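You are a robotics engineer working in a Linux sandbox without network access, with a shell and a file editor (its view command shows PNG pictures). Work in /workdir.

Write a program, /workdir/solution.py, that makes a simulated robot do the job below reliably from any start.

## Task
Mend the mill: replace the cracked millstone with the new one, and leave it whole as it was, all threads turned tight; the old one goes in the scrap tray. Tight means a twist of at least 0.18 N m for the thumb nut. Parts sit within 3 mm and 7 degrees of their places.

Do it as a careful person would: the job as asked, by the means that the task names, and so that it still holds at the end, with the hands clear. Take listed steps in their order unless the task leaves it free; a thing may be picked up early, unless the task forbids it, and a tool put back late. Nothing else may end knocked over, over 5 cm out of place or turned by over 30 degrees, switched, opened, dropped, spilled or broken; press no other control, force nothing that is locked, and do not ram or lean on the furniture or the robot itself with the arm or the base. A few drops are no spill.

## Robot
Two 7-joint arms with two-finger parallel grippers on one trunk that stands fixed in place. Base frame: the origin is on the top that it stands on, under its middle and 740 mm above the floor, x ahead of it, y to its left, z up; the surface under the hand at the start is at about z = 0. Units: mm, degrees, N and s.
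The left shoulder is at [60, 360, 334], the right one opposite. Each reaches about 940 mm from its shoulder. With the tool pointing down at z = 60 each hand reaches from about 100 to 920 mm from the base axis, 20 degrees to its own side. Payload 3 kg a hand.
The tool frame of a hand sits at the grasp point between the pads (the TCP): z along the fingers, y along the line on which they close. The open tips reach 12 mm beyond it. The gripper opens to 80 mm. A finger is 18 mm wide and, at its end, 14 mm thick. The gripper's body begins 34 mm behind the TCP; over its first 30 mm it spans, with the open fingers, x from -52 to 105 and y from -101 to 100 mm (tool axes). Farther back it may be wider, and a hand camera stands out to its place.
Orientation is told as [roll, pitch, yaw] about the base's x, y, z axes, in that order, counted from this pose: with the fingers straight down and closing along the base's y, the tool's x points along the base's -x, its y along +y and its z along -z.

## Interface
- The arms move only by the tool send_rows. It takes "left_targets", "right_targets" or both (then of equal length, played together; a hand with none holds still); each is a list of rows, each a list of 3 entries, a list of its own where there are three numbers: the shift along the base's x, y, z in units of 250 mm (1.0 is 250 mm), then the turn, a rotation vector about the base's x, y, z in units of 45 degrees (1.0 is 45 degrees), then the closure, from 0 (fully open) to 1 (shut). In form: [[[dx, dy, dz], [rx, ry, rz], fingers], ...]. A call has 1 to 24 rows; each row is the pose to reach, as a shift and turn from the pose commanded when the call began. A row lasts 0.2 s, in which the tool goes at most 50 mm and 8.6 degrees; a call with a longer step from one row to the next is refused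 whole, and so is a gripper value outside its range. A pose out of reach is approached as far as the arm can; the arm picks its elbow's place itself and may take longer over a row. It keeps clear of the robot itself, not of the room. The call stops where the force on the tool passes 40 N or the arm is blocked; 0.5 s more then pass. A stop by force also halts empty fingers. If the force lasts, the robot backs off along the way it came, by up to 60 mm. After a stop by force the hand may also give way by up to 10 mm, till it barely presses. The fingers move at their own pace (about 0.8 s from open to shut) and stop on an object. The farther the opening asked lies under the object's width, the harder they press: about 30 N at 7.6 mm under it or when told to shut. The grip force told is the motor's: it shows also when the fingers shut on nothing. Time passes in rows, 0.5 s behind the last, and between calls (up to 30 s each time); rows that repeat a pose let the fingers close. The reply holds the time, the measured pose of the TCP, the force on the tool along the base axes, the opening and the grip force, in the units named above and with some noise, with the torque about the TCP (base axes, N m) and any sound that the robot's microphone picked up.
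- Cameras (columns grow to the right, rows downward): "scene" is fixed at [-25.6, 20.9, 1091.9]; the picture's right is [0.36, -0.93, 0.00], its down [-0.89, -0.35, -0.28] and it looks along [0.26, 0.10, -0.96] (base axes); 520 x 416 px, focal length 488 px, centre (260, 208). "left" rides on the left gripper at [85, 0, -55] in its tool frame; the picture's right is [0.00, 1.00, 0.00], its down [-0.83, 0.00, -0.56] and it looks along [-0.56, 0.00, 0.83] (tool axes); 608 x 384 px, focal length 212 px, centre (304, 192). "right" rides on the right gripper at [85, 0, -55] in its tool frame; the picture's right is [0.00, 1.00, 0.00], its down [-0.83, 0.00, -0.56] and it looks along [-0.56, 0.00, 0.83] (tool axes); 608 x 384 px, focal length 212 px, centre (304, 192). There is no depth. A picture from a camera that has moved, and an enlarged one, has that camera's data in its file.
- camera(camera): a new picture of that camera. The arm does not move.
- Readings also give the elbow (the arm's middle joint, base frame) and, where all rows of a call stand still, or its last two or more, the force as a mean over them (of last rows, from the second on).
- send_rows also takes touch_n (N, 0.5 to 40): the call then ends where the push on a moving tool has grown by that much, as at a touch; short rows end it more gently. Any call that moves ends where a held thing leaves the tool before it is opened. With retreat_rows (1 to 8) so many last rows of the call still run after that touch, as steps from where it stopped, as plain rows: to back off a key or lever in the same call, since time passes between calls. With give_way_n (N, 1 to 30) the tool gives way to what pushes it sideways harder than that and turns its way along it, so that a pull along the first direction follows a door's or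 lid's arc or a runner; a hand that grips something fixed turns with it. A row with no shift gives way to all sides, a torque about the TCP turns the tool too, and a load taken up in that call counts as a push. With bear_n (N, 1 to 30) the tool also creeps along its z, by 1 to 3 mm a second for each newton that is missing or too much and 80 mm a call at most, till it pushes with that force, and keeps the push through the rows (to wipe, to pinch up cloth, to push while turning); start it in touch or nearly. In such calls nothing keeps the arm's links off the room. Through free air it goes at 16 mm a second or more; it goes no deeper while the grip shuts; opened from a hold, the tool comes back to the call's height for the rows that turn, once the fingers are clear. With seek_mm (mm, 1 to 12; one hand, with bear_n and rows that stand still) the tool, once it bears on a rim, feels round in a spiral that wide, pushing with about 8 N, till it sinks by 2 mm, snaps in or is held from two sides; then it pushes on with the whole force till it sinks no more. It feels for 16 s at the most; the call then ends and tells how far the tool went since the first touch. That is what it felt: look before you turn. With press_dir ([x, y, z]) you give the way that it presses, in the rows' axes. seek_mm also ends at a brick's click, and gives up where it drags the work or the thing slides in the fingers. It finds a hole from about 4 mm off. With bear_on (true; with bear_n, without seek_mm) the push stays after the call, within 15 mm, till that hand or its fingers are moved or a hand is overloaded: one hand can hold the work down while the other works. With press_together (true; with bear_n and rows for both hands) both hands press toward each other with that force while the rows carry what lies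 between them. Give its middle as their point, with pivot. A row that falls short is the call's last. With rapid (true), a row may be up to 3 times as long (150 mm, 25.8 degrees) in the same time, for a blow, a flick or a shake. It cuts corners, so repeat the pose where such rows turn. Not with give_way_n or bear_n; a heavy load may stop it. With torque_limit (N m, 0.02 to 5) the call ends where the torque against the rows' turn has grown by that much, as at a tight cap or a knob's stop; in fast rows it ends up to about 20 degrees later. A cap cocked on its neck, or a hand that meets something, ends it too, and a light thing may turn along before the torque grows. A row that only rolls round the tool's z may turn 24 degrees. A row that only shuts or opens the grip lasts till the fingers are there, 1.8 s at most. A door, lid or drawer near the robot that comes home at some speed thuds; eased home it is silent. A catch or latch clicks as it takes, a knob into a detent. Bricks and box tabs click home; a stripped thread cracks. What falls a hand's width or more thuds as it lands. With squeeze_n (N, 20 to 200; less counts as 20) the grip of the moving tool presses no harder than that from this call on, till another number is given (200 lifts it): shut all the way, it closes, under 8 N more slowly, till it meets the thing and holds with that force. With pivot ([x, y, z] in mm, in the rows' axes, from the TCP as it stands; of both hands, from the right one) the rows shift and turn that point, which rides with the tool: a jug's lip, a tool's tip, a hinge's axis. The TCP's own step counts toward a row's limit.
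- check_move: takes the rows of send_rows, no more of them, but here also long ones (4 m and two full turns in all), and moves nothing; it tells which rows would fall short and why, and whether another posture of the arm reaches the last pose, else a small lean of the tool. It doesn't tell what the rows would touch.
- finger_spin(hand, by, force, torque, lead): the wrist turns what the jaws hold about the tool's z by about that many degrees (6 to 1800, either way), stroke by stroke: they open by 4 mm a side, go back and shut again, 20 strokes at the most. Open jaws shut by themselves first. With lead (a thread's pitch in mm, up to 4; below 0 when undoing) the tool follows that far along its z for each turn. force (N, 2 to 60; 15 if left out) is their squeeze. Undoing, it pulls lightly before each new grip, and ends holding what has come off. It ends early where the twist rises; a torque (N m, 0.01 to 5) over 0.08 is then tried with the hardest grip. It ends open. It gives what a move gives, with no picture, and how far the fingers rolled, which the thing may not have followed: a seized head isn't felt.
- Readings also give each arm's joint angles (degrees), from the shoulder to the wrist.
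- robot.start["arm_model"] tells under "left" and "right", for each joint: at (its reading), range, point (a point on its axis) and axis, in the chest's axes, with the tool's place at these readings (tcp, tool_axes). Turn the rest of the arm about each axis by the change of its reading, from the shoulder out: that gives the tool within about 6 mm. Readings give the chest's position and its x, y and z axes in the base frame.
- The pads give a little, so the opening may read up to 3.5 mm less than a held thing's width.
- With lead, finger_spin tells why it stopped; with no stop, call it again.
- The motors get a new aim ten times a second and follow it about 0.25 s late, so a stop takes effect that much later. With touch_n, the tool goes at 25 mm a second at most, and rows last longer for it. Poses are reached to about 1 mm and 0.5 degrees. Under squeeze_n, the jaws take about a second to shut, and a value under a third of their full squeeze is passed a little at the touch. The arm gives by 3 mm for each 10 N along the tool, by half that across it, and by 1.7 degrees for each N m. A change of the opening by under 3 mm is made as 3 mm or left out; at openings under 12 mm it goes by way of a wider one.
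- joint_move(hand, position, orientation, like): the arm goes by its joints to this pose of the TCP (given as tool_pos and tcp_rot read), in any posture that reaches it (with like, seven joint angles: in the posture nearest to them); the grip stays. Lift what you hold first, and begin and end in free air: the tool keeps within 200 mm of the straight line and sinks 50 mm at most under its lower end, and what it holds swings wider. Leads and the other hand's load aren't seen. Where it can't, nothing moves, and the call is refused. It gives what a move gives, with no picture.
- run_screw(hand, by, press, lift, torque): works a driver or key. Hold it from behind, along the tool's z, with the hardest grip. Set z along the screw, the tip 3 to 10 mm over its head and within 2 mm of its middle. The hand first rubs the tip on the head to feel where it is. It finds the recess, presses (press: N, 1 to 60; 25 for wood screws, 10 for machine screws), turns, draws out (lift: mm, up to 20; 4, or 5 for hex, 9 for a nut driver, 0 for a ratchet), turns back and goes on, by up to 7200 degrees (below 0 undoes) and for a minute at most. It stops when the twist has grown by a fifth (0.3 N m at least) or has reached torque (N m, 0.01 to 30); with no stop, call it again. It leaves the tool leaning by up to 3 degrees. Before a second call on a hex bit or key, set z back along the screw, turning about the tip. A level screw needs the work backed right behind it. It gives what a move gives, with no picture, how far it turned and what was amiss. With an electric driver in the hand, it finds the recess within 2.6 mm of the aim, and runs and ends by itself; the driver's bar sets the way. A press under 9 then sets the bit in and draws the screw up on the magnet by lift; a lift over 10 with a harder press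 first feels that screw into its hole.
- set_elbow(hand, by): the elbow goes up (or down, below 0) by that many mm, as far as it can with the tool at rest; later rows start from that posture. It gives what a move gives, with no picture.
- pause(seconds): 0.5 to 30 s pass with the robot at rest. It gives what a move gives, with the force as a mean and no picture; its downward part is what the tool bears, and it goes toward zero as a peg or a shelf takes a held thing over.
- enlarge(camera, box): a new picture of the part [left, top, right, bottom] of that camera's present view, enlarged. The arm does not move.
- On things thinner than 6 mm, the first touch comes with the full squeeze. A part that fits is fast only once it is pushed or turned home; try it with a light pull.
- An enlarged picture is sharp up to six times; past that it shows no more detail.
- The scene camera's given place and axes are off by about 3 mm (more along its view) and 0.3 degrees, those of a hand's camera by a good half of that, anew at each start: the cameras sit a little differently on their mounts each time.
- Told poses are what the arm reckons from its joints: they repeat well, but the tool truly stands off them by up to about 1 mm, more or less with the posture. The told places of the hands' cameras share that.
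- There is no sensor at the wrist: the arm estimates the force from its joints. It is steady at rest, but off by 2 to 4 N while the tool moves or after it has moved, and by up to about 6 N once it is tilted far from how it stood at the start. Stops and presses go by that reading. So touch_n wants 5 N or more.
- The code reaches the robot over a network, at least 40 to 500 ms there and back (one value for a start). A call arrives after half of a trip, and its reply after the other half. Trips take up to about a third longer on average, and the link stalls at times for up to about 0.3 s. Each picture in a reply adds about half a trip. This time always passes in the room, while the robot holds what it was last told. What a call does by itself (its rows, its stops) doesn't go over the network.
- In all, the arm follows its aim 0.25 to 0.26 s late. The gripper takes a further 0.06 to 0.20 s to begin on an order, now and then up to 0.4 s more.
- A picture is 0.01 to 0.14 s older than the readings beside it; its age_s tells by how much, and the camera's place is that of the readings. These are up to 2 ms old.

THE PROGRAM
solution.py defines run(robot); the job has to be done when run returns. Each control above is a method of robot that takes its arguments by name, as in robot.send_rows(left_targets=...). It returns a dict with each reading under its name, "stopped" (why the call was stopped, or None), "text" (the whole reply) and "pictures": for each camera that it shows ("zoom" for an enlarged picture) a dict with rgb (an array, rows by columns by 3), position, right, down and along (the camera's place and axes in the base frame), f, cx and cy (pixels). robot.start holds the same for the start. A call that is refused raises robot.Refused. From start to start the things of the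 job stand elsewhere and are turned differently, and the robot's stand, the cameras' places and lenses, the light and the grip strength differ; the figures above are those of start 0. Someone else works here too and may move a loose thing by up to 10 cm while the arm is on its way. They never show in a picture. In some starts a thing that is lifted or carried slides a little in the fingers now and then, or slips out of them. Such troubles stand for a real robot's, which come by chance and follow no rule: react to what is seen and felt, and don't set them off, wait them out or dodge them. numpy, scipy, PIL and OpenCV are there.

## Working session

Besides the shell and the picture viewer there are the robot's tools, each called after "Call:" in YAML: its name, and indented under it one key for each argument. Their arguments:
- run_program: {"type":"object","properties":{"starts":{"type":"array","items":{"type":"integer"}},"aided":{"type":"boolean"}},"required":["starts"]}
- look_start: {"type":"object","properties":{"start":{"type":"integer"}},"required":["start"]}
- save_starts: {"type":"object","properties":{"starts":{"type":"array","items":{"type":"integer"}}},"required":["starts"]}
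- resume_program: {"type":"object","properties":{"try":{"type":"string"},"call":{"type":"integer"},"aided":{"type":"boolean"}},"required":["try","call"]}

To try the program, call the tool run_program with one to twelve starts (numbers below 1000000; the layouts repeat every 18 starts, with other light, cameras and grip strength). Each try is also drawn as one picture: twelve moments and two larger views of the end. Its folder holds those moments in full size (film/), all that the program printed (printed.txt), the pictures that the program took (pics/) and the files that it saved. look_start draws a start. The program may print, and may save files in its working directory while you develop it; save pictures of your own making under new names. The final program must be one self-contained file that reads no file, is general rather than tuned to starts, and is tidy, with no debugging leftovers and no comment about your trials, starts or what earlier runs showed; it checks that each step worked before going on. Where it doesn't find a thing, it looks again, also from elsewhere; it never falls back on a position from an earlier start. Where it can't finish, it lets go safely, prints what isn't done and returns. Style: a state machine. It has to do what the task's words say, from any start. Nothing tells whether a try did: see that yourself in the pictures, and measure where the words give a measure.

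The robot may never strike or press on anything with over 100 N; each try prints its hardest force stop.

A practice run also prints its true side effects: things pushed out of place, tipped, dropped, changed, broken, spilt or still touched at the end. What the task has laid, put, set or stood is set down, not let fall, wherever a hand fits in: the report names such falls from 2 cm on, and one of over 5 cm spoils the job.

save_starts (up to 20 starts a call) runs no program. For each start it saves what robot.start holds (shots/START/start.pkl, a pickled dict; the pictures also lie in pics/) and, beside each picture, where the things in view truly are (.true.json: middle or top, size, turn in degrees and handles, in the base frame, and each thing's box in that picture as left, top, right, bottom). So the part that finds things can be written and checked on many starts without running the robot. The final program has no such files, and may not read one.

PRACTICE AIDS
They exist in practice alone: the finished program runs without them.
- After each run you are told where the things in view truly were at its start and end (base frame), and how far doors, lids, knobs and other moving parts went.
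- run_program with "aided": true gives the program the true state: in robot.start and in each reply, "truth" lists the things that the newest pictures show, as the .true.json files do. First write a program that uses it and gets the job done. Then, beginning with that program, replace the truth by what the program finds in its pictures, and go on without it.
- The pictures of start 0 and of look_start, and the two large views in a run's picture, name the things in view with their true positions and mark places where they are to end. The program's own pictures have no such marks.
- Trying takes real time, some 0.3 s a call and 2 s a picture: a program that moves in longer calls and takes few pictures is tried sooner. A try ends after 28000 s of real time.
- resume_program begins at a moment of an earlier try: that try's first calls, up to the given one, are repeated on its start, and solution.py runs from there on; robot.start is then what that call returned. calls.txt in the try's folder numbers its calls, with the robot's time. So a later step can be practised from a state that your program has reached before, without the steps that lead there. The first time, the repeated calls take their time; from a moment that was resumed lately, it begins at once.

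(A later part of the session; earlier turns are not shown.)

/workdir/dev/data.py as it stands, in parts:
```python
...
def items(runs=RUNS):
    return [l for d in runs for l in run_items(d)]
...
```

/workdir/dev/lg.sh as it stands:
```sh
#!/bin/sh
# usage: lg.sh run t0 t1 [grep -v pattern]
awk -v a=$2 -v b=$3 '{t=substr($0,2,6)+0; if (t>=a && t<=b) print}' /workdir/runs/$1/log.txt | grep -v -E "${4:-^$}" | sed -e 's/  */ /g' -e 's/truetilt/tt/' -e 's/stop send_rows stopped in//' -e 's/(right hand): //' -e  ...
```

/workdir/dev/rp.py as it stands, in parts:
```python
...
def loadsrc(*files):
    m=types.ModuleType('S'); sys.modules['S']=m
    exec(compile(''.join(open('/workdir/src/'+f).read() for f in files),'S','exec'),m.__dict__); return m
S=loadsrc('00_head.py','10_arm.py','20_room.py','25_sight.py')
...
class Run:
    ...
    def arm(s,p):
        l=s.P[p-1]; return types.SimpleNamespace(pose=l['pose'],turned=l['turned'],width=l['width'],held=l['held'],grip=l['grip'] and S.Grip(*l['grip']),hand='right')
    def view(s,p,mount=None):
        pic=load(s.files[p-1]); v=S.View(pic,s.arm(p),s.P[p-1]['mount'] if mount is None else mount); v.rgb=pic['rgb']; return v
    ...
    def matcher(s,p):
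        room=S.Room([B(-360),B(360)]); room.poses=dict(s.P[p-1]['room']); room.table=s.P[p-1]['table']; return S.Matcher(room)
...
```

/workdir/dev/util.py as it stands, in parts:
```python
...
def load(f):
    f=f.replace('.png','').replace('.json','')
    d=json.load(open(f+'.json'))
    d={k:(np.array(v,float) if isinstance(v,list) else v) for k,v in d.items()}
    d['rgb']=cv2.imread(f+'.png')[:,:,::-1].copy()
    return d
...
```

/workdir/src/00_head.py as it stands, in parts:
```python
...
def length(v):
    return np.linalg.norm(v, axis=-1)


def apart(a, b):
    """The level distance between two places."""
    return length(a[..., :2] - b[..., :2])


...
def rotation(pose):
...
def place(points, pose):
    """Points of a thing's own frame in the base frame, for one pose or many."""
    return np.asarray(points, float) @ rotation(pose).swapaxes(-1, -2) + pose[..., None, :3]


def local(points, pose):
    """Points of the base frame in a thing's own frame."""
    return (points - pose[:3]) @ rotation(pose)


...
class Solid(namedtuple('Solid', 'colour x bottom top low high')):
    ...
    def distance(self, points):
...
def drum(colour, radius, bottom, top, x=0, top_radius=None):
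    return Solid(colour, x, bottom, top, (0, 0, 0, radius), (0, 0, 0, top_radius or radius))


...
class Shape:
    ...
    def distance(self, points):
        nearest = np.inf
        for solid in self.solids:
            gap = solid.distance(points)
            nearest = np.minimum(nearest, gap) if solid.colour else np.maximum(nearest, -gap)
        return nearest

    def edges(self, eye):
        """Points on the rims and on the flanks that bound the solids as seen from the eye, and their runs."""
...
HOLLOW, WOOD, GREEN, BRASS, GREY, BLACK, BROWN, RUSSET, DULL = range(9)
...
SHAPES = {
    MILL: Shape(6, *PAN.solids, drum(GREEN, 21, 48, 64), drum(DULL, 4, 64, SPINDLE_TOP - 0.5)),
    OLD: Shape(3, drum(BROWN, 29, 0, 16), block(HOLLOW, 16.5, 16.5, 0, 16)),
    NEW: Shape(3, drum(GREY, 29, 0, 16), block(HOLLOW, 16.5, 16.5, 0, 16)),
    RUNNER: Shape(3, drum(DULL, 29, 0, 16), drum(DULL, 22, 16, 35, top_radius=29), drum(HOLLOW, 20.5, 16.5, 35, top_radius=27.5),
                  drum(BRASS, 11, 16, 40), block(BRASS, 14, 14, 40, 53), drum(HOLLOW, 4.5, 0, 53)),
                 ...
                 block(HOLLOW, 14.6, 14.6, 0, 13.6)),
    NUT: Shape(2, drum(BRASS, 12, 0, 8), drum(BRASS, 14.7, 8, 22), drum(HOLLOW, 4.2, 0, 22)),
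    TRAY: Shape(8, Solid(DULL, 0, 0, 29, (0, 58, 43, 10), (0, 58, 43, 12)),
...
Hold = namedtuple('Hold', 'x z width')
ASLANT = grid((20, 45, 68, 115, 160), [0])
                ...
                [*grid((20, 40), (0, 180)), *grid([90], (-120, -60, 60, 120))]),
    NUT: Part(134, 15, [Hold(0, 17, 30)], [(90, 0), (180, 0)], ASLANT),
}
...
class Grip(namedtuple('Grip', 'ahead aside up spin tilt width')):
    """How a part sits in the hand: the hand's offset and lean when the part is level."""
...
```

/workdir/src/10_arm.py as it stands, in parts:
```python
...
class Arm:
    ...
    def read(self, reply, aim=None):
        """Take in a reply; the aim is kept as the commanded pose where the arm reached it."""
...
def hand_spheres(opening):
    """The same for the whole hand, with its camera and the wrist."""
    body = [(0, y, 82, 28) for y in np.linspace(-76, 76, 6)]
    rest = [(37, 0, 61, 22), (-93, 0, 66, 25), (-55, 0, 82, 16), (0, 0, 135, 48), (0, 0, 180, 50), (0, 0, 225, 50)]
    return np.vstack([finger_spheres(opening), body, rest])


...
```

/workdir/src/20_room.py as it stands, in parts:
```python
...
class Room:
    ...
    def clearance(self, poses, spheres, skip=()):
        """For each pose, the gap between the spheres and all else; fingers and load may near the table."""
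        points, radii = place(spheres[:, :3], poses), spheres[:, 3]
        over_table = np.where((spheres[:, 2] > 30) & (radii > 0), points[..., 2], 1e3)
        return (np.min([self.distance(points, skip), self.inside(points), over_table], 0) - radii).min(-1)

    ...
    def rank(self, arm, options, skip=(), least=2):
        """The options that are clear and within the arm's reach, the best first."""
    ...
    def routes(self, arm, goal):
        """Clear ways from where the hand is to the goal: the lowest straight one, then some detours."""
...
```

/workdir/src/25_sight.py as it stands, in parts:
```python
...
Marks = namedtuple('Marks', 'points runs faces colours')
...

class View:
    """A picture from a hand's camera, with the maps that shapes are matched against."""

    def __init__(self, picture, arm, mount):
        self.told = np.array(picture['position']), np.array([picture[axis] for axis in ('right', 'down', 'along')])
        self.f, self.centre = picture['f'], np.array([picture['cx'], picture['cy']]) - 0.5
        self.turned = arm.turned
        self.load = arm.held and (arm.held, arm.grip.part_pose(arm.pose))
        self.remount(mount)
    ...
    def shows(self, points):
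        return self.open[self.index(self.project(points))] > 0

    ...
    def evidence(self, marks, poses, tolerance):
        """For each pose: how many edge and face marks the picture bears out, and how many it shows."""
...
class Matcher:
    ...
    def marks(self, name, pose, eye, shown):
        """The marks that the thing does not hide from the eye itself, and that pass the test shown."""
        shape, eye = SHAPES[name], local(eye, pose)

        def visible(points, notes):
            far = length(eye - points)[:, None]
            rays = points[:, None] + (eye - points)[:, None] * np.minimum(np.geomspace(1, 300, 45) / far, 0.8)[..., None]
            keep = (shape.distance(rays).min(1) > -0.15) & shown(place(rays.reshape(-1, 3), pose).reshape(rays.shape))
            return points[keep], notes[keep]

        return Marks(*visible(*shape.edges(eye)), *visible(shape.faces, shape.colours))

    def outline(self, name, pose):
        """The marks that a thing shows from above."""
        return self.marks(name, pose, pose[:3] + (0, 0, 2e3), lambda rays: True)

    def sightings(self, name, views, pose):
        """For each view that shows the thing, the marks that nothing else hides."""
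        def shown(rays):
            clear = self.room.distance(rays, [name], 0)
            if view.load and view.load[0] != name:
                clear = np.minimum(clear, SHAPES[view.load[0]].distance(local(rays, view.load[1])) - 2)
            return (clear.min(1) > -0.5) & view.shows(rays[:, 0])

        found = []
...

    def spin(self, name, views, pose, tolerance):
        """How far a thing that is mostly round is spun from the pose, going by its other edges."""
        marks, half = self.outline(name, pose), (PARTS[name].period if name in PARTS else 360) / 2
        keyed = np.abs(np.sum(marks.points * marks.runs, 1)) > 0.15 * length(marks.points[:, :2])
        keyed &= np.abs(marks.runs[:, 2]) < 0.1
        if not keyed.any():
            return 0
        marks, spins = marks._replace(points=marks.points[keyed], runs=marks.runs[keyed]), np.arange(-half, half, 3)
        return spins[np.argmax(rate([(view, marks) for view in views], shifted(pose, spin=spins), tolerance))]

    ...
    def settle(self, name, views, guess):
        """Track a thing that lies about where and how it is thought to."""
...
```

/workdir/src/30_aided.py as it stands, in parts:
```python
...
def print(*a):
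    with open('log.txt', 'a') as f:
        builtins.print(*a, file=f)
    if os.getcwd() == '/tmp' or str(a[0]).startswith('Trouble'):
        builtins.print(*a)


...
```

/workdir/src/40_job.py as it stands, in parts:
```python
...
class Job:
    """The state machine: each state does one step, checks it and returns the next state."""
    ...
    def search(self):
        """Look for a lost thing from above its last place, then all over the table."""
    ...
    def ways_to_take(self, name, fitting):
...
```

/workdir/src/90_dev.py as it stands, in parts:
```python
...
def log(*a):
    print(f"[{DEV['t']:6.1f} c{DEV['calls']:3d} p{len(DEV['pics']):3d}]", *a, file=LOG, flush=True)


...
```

```bash
cd /workdir && python - <<'EOF'
def sub(f,a,b,n=1):
    s=open(f).read(); assert s.count(a)>=1,(f,a); assert n!=1 or s.count(a)==1,(f,a,s.count(a)); open(f,'w').write(s.replace(a,b))
H,R,V,J='src/00_head.py','src/20_room.py','src/25_sight.py','src/40_job.py'
sub(H,"drum(BRASS, 12, 0, 8), drum(BRASS, 14.7, 8, 22), drum","drum(BRASS, 11.5, 0, 8), drum(BRASS, 14.8, 8, 22, top_radius=14.1), drum")
sub(H,"[Hold(0, 17, 30)], [(90, 0), (180, 0)], ASLANT)","[Hold(0, 13, 30)], [(65, 0), (90, 0), (180, 0)], ASLANT)")
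sub(V,'''class View:''','''def rays(points, eye):
    """Points along the lines of sight from each point to the eye."""
    far = length(eye - points)[:, None]
    return points[:, None] + (eye - points)[:, None] * np.minimum(np.geomspace(1, 300, 45) / far, 0.8)[..., None]


class View:''')
sub(V,'''        shape, eye = SHAPES[name], local(eye, pose)

        def visible(points, notes):
            far = length(eye - points)[:, None]
            rays = points[:, None] + (eye - points)[:, None] * np.minimum(np.geomspace(1, 300, 45) / far, 0.8)[..., None]
            keep = (shape.distance(rays).min(1) > -0.15) & shown(place(rays.reshape(-1, 3), pose).reshape(rays.shape))
            return points[keep], notes[keep]

        return Marks(*visible(*shape.edges(eye)), *visible(shape.faces, shape.colours))
''','''        shape = SHAPES[name]

        def visible(points, notes):
            lines = rays(place(points, pose), eye)
            keep = (shape.distance(local(lines, pose)).min(1) > -0.15) & shown(lines)
            return points[keep], notes[keep]

        return Marks(*visible(*shape.edges(local(eye, pose))), *visible(shape.faces, shape.colours))
''')
sub(V,"lambda rays: True","lambda lines: True")
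sub(V,'''        def shown(rays):
            clear = self.room.distance(rays, [name], 0)
            if view.load and view.load[0] != name:
                clear = np.minimum(clear, SHAPES[view.load[0]].distance(local(rays, view.load[1])) - 2)
            return (clear.min(1) > -0.5) & view.shows(rays[:, 0])
''','''        def shown(lines):
            clear = self.room.distance(lines, [name], 0)
            if view.load and view.load[0] != name:
                clear = np.minimum(clear, SHAPES[view.load[0]].distance(local(lines, view.load[1])) - 2)
            return (clear.min(1) > -0.5) & view.shows(lines[:, 0])
''')
sub(V,'''    def spin(self, name''','''    def doubted(self, name, view, found):
        """A find, marked down for the edges of known things that it ought to hide and that the view still shows."""
        shape, against = SHAPES[name], 0
        for other, pose in self.room.poses.items():
            if other != name and apart(pose, found.pose) < SHAPES[other].radius + 150:
                for _, marks in self.sightings(other, [view], pose):
                    hidden = shape.distance(local(rays(place(marks.points, pose), view.position), found.pose)).min(1) < 1
                    if hidden.any():
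                        marks = marks._replace(points=marks.points[hidden], runs=marks.runs[hidden])
                        against += max(0, view.evidence(marks, pose[None], 1)[0, 0]) * SHAPES[other].spacing / shape.spacing
        return found._replace(score=found.score - against / (15 + len(self.outline(name, found.pose).points)))

    def spin(self, name''')
EOF
cat > /tmp/a.py <<'EOF'
import sys; sys.path.insert(0,'/workdir/dev')
from rp import *
import re
out={}
for d in sorted(glob.glob('/workdir/runs/02[01]_*')):
    R=Run(d); seen=[]
    for l in open(d+'/log.txt'):
        m=re.search(r'p *(\d+)\] +check ([a-z ]+) (\S+) \[([^\]]*)\] ERR \[([^\]]*)\].*truetilt (\d+)',l)
        if m and m[2] in S.PARTS and float(m[3])>.22:
            p=int(m[1]); name=m[2]; pose=np.array(m[4].split(),float); err=np.abs(np.array(m[5].split(),float)).max(); M=R.matcher(p)
            if any(n==name and np.abs(pose-q).max()<3 for n,q in seen): continue
            seen.append((name,pose))
            true=err<5 and int(m[6])<10
            if not true and err<30 and not (name==S.CRANK and '020' in d): continue
            v=R.view(p); f=M.settle(name,[v],pose); t=time.time(); g=M.doubted(name,v,f)
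            out.setdefault((name,true,bool(pose[2]>1.5 or name==S.OLD)),[]).append((f.score*100,g.score*100,time.time()-t))
            if not true and g.score>.25 or true and g.score<.35: print(d[-11:],p,name,true,pose,f'{f.score:.2f} {g.score:.2f}')
for k,x in sorted(out.items()): x=np.array(x); print(k,len(x),np.percentile(x[:,0],[0,50,100]),np.percentile(x[:,1],[0,50,100]),round(x[:,2].mean(),2))
EOF
python /tmp/a.py
```

```text
/020_start0 112 crank False [357.5 105.  131.2 290.   23.6 -15.3] 0.38 0.34
/020_start1 18 crank False [262.  154.5 131.3 254.5  19.8  10. ] 0.38 0.33
/020_start1 23 crank False [262.  154.3 129.  247.1  16.4  17.9] 0.40 0.34
/020_start1 34 crank False [261.  151.  123.6 249.   14.8  16.7] 0.55 0.50
/020_start1 81 crank False [211.2  48.9  15.8 177.8  64.1 192.3] 0.33 0.33
/020_start1 82 crank False [224.2  58.4  73.5  -2.4 117.2 159.3] 0.44 0.29
/020_start1 83 crank False [237.  123.6  63.1 177.8  64.   83.2] 0.33 0.33
021_start31 15 thumb nut False [263.9  25.3 164.3 158.9 158.   -0. ] 0.28 0.27
021_start38 144 runner stone False [ 175.  -102.1   67.3  153.8  153.7   20.9] 0.52 0.34
021_start41 15 thumb nut False [505.1 -98.1  30.6  16.1 196.7  -0. ] 0.30 0.30
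021_start44 16 thumb nut False [381.9  74.1  30.2   8.9 194.8  -0. ] 0.37 0.37
021_start47 16 thumb nut True [216.8  -6.4 138.  -11.3  26.1  -0. ] 0.34 0.32
021_start48 50 thumb nut False [301.9  14.1 141.5  61.6  93.5   0. ] 0.30 0.30
021_start48 61 thumb nut False [277.7  69.9  61.7 160.9  79.5  -0. ] 0.27 0.27
021_start51 9 new millstone False [ 169.8 -137.6   29.7  232.8   62.7   15.4] 0.43 0.42
('cracked millstone', True, True) 24 [60.3 66.2 70.2] [60.3 66.2 70.2] 0.04
('crank', np.False_, False) 1 [19.1 19.1 19.1] [19.1 19.1 19.1] 0.07
('crank', np.False_, True) 35 [ 7.6 21.8 55.1] [-9.9  6.1 50. ] 0.08
('crank', True, False) 17 [46.4 57.3 64.2] [46.4 57.3 64.2] 0.04
('crank', True, True) 22 [46.8 58.4 62.8] [41.  54.3 60.3] 0.07
('new millstone', np.False_, True) 12 [24.6 42.  45.1] [-87.6 -37.1  42.2] 0.06
('new millstone', True, False) 22 [38.9 61.9 67.2] [38.9 61.9 67.2] 0.03
('new millstone', True, True) 11 [51.2 63.4 69.2] [51.2 63.4 69.2] 0.05
('runner stone', np.False_, True) 102 [18.1 27.5 52.2] [-30.6 -15.   33.9] 0.03
('runner stone', True, False) 25 [59.2 65.7 72.5] [59.2 65.7 72.5] 0.04
('runner stone', True, True) 23 [60.2 66.3 70. ] [51.4 55.9 58.1] 0.05
('thumb nut', np.False_, True) 8 [16.3 27.6 36.9] [-143.9   27.    36.9] 0.08
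('thumb nut', True, False) 17 [41.  51.6 64.6] [41.  51.6 64.6] 0.06
('thumb nut', True, True) 27 [33.7 49.4 61.3] [32.  48.2 61.3] 0.09
```

```bash
cd /workdir && dev/lg.sh 021_start51 0 30 | grep new | cut -c1-150; dev/lg.sh 021_start47 100 135 | grep "nut" | cut -c1-150; cat >> dev/rp.py <<'EOF'
class Refused(Exception): pass
def job_at(d,k,SS=None):
    """a Job without a robot, in the state k of a run"""
    SS=SS or loadsrc('00_head.py','10_arm.py','20_room.py','25_sight.py','40_job.py')
    st=Run(d).states[k]; start=pickle.load(open('/workdir/shots/0/start.pkl','rb'))
    robot=types.SimpleNamespace(start=start,Refused=Refused,check_move=lambda **k:{})
    job=SS.Job(robot); r=job.room; r.poses=dict(st['room']); r.table=st['table']; r.crank_turn=st['crank_turn']
    a=job.arm; a.aim=a.pose=st['aim']; a.aim_turned=a.turned=SS.rotation(a.aim); a.held=st['held']; a.grip=st['grip'] and SS.Grip(*st['grip']); a.opening=st['opening']; a.width=a.grip.width if a.grip else a.opening
    for n,v in st['job'].items(): setattr(job,n,v)
    job.spins=st['spins']; return SS,job
EOF
cat > /tmp/a.py <<'EOF'
import sys; sys.path.insert(0,'/workdir/dev')
from rp import *
R=Run('021_start51'); k=[i for i,s in enumerate(R.states) if s['state']=='approach' and s['job']['part']==S.NEW][0]
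S,job=job_at('021_start51',k); room,arm=job.room,job.arm; print(room.poses,arm.aim,arm.opening)
for f in (True,False):
    o=job.ways_to_take(S.NEW,f); r=room.rank(arm,o,[S.NEW],least=7); print(f,len(o),len(r))
    for x in room.rank(arm,o,[S.NEW])[:6]: print(round(x.cost),x.poses[0],x.poses[-1],room.clearance(x.poses[0],S.hand_spheres(80)),len(list(room.routes(arm,x.poses[0]))))
EOF
python /tmp/a.py
```

```text
[ 13.5 c 11 p 4] sweep new [0.35, 0.32, 0.32, 0.21, 0.18] [306.4 152.1 101 304 17.4 -21.4] ERR [ 88.4 -35.9 101 ] yaw 12.6 tt 0
[ 13.5 c 12 p 5] check new 0.38 [306.3 151 101.2 303.4 14.8 -31.6] ERR [ 88.3 -37 101.2] yaw 1.8 tt 0
[ 13.5 c 13 p 6] check new 0.38 [308.8 150.4 105.6 268.7 15.4 -24.8] ERR [ 90.8 -37.6 105.6] yaw -26.2 tt 0
[ 13.5 c 14 p 7] check new 0.40 [308.9 151.2 102 260.8 13.8 -8.1] ERR [ 90.9 -36.8 102 ] yaw -17.2 tt 0
[ 13.5 c 14 p 7] sweep new [0.3, 0.0, 0.0, 0.0, 0.0] [ 262.5 -102.8 34.6 145.6 100.4 -4.7] ERR [ 44.5 -290.8 34.6] yaw -39.1 tt 0
[ 13.5 c 15 p 8] check new 0.29 [ 255.8 -104.5 34.6 143.3 94.4 0.8] ERR [ 37.8 -292.5 34.6] yaw -35.9 tt 0
[ 13.5 c 15 p 8] sweep new [0.58, 0.51, 0.33, 0.17, 0.13] [ 174 -145.1 29.9 231.7 62.6 14.9] ERR [ -44 -333.1 29.9] yaw -23.3 tt 0
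[ 13.5 c 16 p 9] check new 0.42 [ 169.8 -137.6 29.7 232.8 62.7 15.4] ERR [ -48.2 -325.6 29.7] yaw -21.8 tt 0
[ 13.5 c 16 p 9] hunt new 0.42 [ 169.8 -137.6 29.7 232.8 62.7 15.4] ERR [ -48.2 -325.6 29.7] yaw -21.8 tt 0
[ 121.0 c 67 p 16] LIFT nut fitting
[ 123.2 c 70 p 17] in_fingers nut 0.53 [ 0 0 21 54.3 0 30 ] -> [-1 -0.3 21.5 54.3 -1.9 30 ] ERR [ 0.1 -1 -0.5] yaw 0.1 tt 0
[ 123.2 c 70 p 17] SET_ASIDE nut fitting
[ 131.8 c 77 p 18] check nut 0.63 [263.6 126.9 0 270.2] ERR [ 0.6 -0.1 0 ] yaw 0.2 tt 0
{'mill': array([309.8, 149.8,   0. , -91.1,  -0. ,   0. ]), 'leaflet': array([462.9, 564.4,   0. , 254.7,  -0. ,  -0. ]), 'new millstone': array([ 169.8, -137.6,   29.7,  232.8,   62.7,   15.4]), 'thumb nut': array([145.1, 113.6,   0. , 263.1,   0. ,   0. ]), 'crank': array([394.8,   1.7,  -0. , 272.9,  -0. ,  -0. ]), 'runner stone': array([476.1, 114.2,  -0. , 272.7,   0. ,   0. ]), 'scrap tray': array([195.9, -96. ,  -0. ,  53.3,  -0. ,  -0. ]), 'cracked millstone': array([209.3, -82.8,   2. , 278.4,   0. ,  -0.6])} [209.8 -83.6 113.3  98.3  20.    0. ] 71.1
True 0 0
False 12 0
```

```bash
cd /workdir && wc -l src/*.py && cat build.sh && cat src/00_head.py
```

```text
  297 src/00_head.py
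  151 src/10_arm.py
  138 src/20_room.py
  388 src/25_sight.py
   89 src/30_aided.py
  566 src/40_job.py
  126 src/90_dev.py
   29 src/probe.py
    9 src/resume.py
 1793 total
#!/bin/sh
# usage: build.sh files...
cd /workdir/src; cat "$@" > ../solution.py; cd ..; python -m py_compile solution.py
"""Mend the poppy seed mill: swap the cracked millstone for the new one.

The right arm does the work.  It finds every thing by fitting its shape to the pictures of
the hand's camera, and plans each move against the shapes that it has found.

Lengths are in mm and angles in degrees, in the base frame.  A pose, of a hand or of a thing,
is the array (x, y, z, yaw, tilt, spin): a turn by spin about z, by tilt about y, then by yaw
about z.  A thing's origin lies on its axis, at its underside.  A hand has no spin.
"""
import functools
import itertools
from collections import namedtuple

import cv2
import numpy as np
from scipy import ndimage, optimize
from scipy.spatial.transform import Rotation


class Trouble(Exception):
    """A step did not work; the state machine takes stock and tries again."""


# ---------------------------------------------------------------- Geometry

def wrap(angle, period=360):
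    return (np.asarray(angle) + period / 2) % period - period / 2


def bearing(v):
    return np.degrees(np.arctan2(v[..., 1], v[..., 0]))


def length(v):
    return np.linalg.norm(v, axis=-1)


def apart(a, b):
    """The level distance between two places."""
    return length(a[..., :2] - b[..., :2])


def ramp(value, low, high):
    return np.clip((value - low) / (high - low), 0, 1)


def grid(*axes):
    """All combinations of the values, one to a row."""
    return np.stack(np.meshgrid(*axes, indexing='ij'), -1).reshape(-1, len(axes)).astype(float)


def at(xy, z=0., yaw=0., tilt=0., spin=0.):
    """A pose, or many, from its figures."""
    xy = np.asarray(xy, float)
    return np.stack(np.broadcast_arrays(xy[..., 0], xy[..., 1], z, yaw, tilt, spin), -1)


def shifted(pose, ahead=0., aside=0., up=0., turn=0., lean=0., spin=0.):
    """The pose moved along its own heading, across it and upward, then turned."""
    c, s = np.cos(np.radians(pose[..., 3])), np.sin(np.radians(pose[..., 3]))
    return pose + np.stack(np.broadcast_arrays(c * ahead - s * aside, s * ahead + c * aside, up, turn, lean, spin), -1)


def rotation(pose):
    angles = np.radians(np.moveaxis(pose[..., 3:], -1, 0))
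    (c, ct, cs), (s, st, ss) = np.cos(angles), np.sin(angles)
    rows = [c * ct * cs - s * ss, -c * ct * ss - s * cs, c * st,
            s * ct * cs + c * ss, c * cs - s * ct * ss, s * st,
            -st * cs, st * ss, ct]
    return np.stack(rows, -1).reshape(pose.shape[:-1] + (3, 3))


def place(points, pose):
    """Points of a thing's own frame in the base frame, for one pose or many."""
    return np.asarray(points, float) @ rotation(pose).swapaxes(-1, -2) + pose[..., None, :3]


def local(points, pose):
    """Points of the base frame in a thing's own frame."""
    return (points - pose[:3]) @ rotation(pose)


def heading(pose):
    """Where the x of an upright thing points."""
    return pose[..., 3] + pose[..., 5]


def upright(pose):
    return abs(wrap(pose[4])) < 7


def facing(pose, yaw):
    """The same pose told with this yaw; what it leans to the side of that is dropped."""
    axes = rotation(at((0, 0), yaw=-yaw)) @ rotation(pose)
    tilt = bearing(axes[[2, 0], 2])
    return at(pose, pose[2], yaw, tilt, bearing(rotation(at((0, 0), tilt=-tilt)) @ axes[:, 0]))


def between(start, waypoints, step, turn):
    """Evenly spaced poses from start through the waypoints."""
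    poses = []
    for goal in waypoints:
        way = goal - start
        n = int(np.ceil(max(length(way[:3]) / step, length(way[3:]) / turn, 1e-6)))
        poses += [start + way * (i + 1) / n for i in range(n)]
        start = goal
    return np.array(poses)


def outside(a, b):
    """The distance from a corner, given those from its two faces."""
    return np.hypot(np.maximum(a, 0), np.maximum(b, 0)) + np.minimum(np.maximum(a, b), 0)


class Solid(namedtuple('Solid', 'colour x bottom top low high')):
    """A body between two level sections (y, half length, half width, rounding).

    A HOLLOW one is open at the top, and goes right through if it begins at 0.
    """

    def section(self, z):
        share = ramp(z, self.bottom, self.top)
        return [low + (high - low) * share if high != low else low for low, high in zip(self.low, self.high)]

    def distance(self, points):
        x, y, z = np.moveaxis(points, -1, 0)
        middle, along, across, radius = self.section(z)
        slant = np.hypot(1, np.abs(np.subtract(self.high, self.low)).sum() / (self.top - self.bottom))
        side = (outside(np.abs(x - self.x) - along, np.abs(y - middle) - across) - radius) / slant
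        if self.colour:
            return outside(side, np.maximum(self.bottom - z, z - self.top))
        return outside(side, self.bottom - z) if self.bottom else side

    def rim(self, z, spacing, inset=0.):
        """Evenly spaced points round the section at a height, and the way that the rim runs at each."""
        middle, along, across, radius = self.section(z)
        angles = np.radians(np.arange(0.5, 361))
        ring = np.stack([np.cos(angles), np.sin(angles)], 1)
        ring = (np.sign(ring) * (along, across) + radius * ring) * (1 - inset) + (self.x, middle)
        run = np.append(0, np.cumsum(length(np.diff(ring, axis=0))))
        count = max(8, int(run[-1] / spacing))
        stops = (np.arange(count) + 0.5) * run[-1] / count
        points, ahead = (np.stack([np.interp(stop, run, ring[:, 0]), np.interp(stop, run, ring[:, 1]), 0 * stop + z], 1)
                         for stop in (stops, stops + 0.1))
        return points, (ahead - points) * 10


def drum(colour, radius, bottom, top, x=0, top_radius=None):
    return Solid(colour, x, bottom, top, (0, 0, 0, radius), (0, 0, 0, top_radius or radius))


def block(colour, along, across, bottom, top, x=0, y=0):
    return Solid(colour, x, bottom, top, (y, along / 2, across / 2, 0), (y, along / 2, across / 2, 0))


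class Shape:
    """A thing made of solids, which are added and hollowed out in their order."""

    def __init__(self, spacing, *solids):
        self.spacing, self.solids = spacing, solids
        self.rims, self.runs = self.on_surface([solid.rim(z, spacing) for solid in solids for z in (solid.bottom, solid.top)])
        self.faces, self.colours = self.on_surface([face for solid in solids for face in self.faces_of(solid)])
        self.rings = [[solid.rim(z, spacing / 6)[0] for z in (solid.bottom, solid.top)] for solid in solids if solid.colour]
        self.hull = np.vstack([solid.rim(z, 12)[0] for solid in solids if solid.colour for z in (solid.bottom, solid.top)])
        self.middle = (self.rims.min(0) + self.rims.max(0)) / 2
        self.radius = length(self.rims - self.middle).max()

    def bulk(self):
        """Points all through the thing."""
        points = grid(*map(np.arange, self.hull.min(0), self.hull.max(0) + 1, (2.5, 2.5, 2)))
        return points[self.distance(points) < 0.5]

    def faces_of(self, solid):
        rings = list(itertools.product((solid.bottom, solid.top), (0.2, 0.45)))
        for z, inset in rings + [((solid.bottom + solid.top) / 2, 0)] * bool(solid.colour):
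            points, _ = solid.rim(z, 2 * self.spacing, inset)
            yield points, np.full(len(points), solid.colour or self.solids[0].colour)

    def on_surface(self, samples):
        points, notes = map(np.concatenate, zip(*samples))
        real = np.abs(self.distance(points)) < 0.3
        return points[real], notes[real]

    def distance(self, points):
        nearest = np.inf
        for solid in self.solids:
            gap = solid.distance(points)
            nearest = np.minimum(nearest, gap) if solid.colour else np.maximum(nearest, -gap)
        return nearest

    def edges(self, eye):
        """Points on the rims and on the flanks that bound the solids as seen from the eye, and their runs."""
        points, runs = [self.rims], [self.runs]
        for (low, high), pick in itertools.product(self.rings, (np.argmin, np.argmax)):
            toward = bearing(low.mean(0) - eye)
            foot, head = (ring[pick(wrap(bearing(ring - eye) - toward))] for ring in (low, high))
            count = int(length(head - foot) / self.spacing)
            if count and apart(head, foot) < 0.6 * (head - foot)[2]:
                points.append(foot + (head - foot) * (np.arange(count)[:, None] + 0.5) / count)
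                runs.append(np.tile((head - foot) / length(head - foot), (count, 1)))
        return np.vstack(points), np.vstack(runs)

    def centred(self, poses):
        """The poses, shifted till the thing's middle lies over their places."""
        return poses - at(place([self.middle], poses)[..., 0, :] - poses[..., :3])

    def resting(self, poses, height=0.):
        """The poses, raised or lowered till the thing touches a level surface."""
        return shifted(poses, up=height - place(self.hull, poses)[..., 2].min(-1))

    def laid_on(self, relief, poses):
        """The poses, raised or lowered onto a relief; those in which the thing would tip are left out."""
        hull = place(self.hull, poses)
        gaps = hull[..., 2] - relief(hull)
        poses = shifted(poses, up=-gaps.min(1))
        borne = gaps - gaps.min(1)[:, None] < 3 + self.radius / 5
        outward = (hull - place([self.middle], poses)) @ rotation(at((0, 0), yaw=np.arange(0, 360, 45)))[..., 0].T
        return poses[np.where(borne[..., None], outward, -np.inf).max(1).min(1) > 0]


# ---------------------------------------------------------------- The things of the job

NUT, CRANK, RUNNER, OLD, NEW = 'thumb nut', 'crank', 'runner stone', 'cracked millstone', 'new millstone'
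MILL, SPINDLE, TRAY, LEAFLET, TABLE = 'mill', 'spindle', 'scrap tray', 'leaflet', 'table'
ROUND, SQUARED = (NUT, RUNNER, OLD, NEW, MILL), (RUNNER, OLD, NEW)
HOLLOW, WOOD, GREEN, BRASS, GREY, BLACK, BROWN, RUSSET, DULL = range(9)

SPINDLE_TOP, PAN_FLOOR, TRAY_FLOOR = 150, 48.6, 4
TABLE_HALF = np.array([700, 425])
PITCH = 1.25            # of the spindle's thread
THREAD = 7.4            # how far the nut travels on it
TWIST = 0.3             # N m that the nut is tightened with
LOWEST = 15.5           # height of the TCP that keeps the fingertips off the table
STONE_TILT = 45         # lean of the hand that lets the spindle pass between palm and camera

PAN = Shape(6, drum(GREEN, 65, 0, 14), drum(GREEN, 45, 14, 44), drum(GREEN, 70.6, 44, 59.5),
            block(GREEN, 25, 28, 45, 57, y=-79), block(HOLLOW, 20, 34, 48, 60, y=-79),
            drum(HOLLOW, 66, PAN_FLOOR, 59.5, top_radius=67.1))
SHAPES = {
    MILL: Shape(6, *PAN.solids, drum(GREEN, 21, 48, 64), drum(DULL, 4, 64, SPINDLE_TOP - 0.5)),
    OLD: Shape(3, drum(BROWN, 29, 0, 16), block(HOLLOW, 16.5, 16.5, 0, 16)),
    NEW: Shape(3, drum(GREY, 29, 0, 16), block(HOLLOW, 16.5, 16.5, 0, 16)),
    RUNNER: Shape(3, drum(DULL, 29, 0, 16), drum(DULL, 22, 16, 35, top_radius=29), drum(HOLLOW, 20.5, 16.5, 35, top_radius=27.5),
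                  drum(BRASS, 11, 16, 40), block(BRASS, 14, 14, 40, 53), drum(HOLLOW, 4.5, 0, 53)),
    CRANK: Shape(3, drum(BLACK, 14.8, 0, 13.6), block(BLACK, 76, 12.2, 0, 8, x=50), drum(RUSSET, 11, 12, 40, x=82),
                 block(HOLLOW, 14.6, 14.6, 0, 13.6)),
    NUT: Shape(2, drum(BRASS, 11.5, 0, 8), drum(BRASS, 14.8, 8, 22, top_radius=14.1), drum(HOLLOW, 4.2, 0, 22)),
    TRAY: Shape(8, Solid(DULL, 0, 0, 29, (0, 58, 43, 10), (0, 58, 43, 12)),
                Solid(HOLLOW, 0, TRAY_FLOOR, 29, (0, 53, 40, 9), (0, 58, 43, 9.5))),
    LEAFLET: Shape(16, Solid(DULL, 0, 0, 264, (0, 211, 96, 0), (55, 211, 1, 0))),
    TABLE: Shape(24, block(WOOD, *2 * TABLE_HALF, 0, 0.1)),
}

# seat: height of the underside on the mill; period: turn after which the part fits again;
# holds: where the middle of the pads may take it; fallen, leaning: (tilt, spin) in which it can lie so.
Part = namedtuple('Part', 'seat period holds fallen leaning')
Hold = namedtuple('Hold', 'x z width')
ASLANT = grid((20, 45, 68, 115, 160), [0])
PARTS = {
    OLD: Part(64, 90, [Hold(0, 13.7, 58)], [(90, 0)], ASLANT[:3]),
    NEW: Part(64, 90, [Hold(0, 13.7, 58)], [(90, 0)], ASLANT[:3]),
    RUNNER: Part(80, 90, [Hold(0, 50, 14), Hold(0, 10, 58)], [(90, 0), (141, 0)], ASLANT),
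    CRANK: Part(120, 360, [Hold(0, 10.5, 30), Hold(82, 27, 22)], [(90, 90), (90, -90)],
                [*grid((20, 40), (0, 180)), *grid([90], (-120, -60, 60, 120))]),
    NUT: Part(134, 15, [Hold(0, 13, 30)], [(65, 0), (90, 0), (180, 0)], ASLANT),
}
ORDER = [NEW, RUNNER, CRANK, NUT]


class Grip(namedtuple('Grip', 'ahead aside up spin tilt width')):
    """How a part sits in the hand: the hand's offset and lean when the part is level."""

    @classmethod
    def of(cls, hand, part, width):
        part = facing(part, hand[3])
        return cls(*local(hand[:3], at(part, *part[2:5])), part[5], wrap(hand[4] - part[4]), width)

    @property
    def opening(self):
        """Of the jaws on the way in."""
        return min(80, self.width + 22)

    @property
    def least_lean(self):
        """How far the part still leans when the hand, close to the table, rights it as far as it can."""
        return np.clip(self.tilt, -25, 50) - self.tilt

    def hand_pose(self, part):
        frame = at(part, part[2], heading(part) - self.spin, part[4])
        point = place([self[:3]], frame)[0]
        return at(point, point[2], frame[3], wrap(part[4] + self.tilt))

    def part_pose(self, hand):
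        frame = shifted(hand, lean=-self.tilt)
        point = place(-np.stack(self[:3], -1)[..., None, :], frame)[..., 0, :]
        return at(point, point[..., 2], frame[..., 3], frame[..., 4], self.spin)
```

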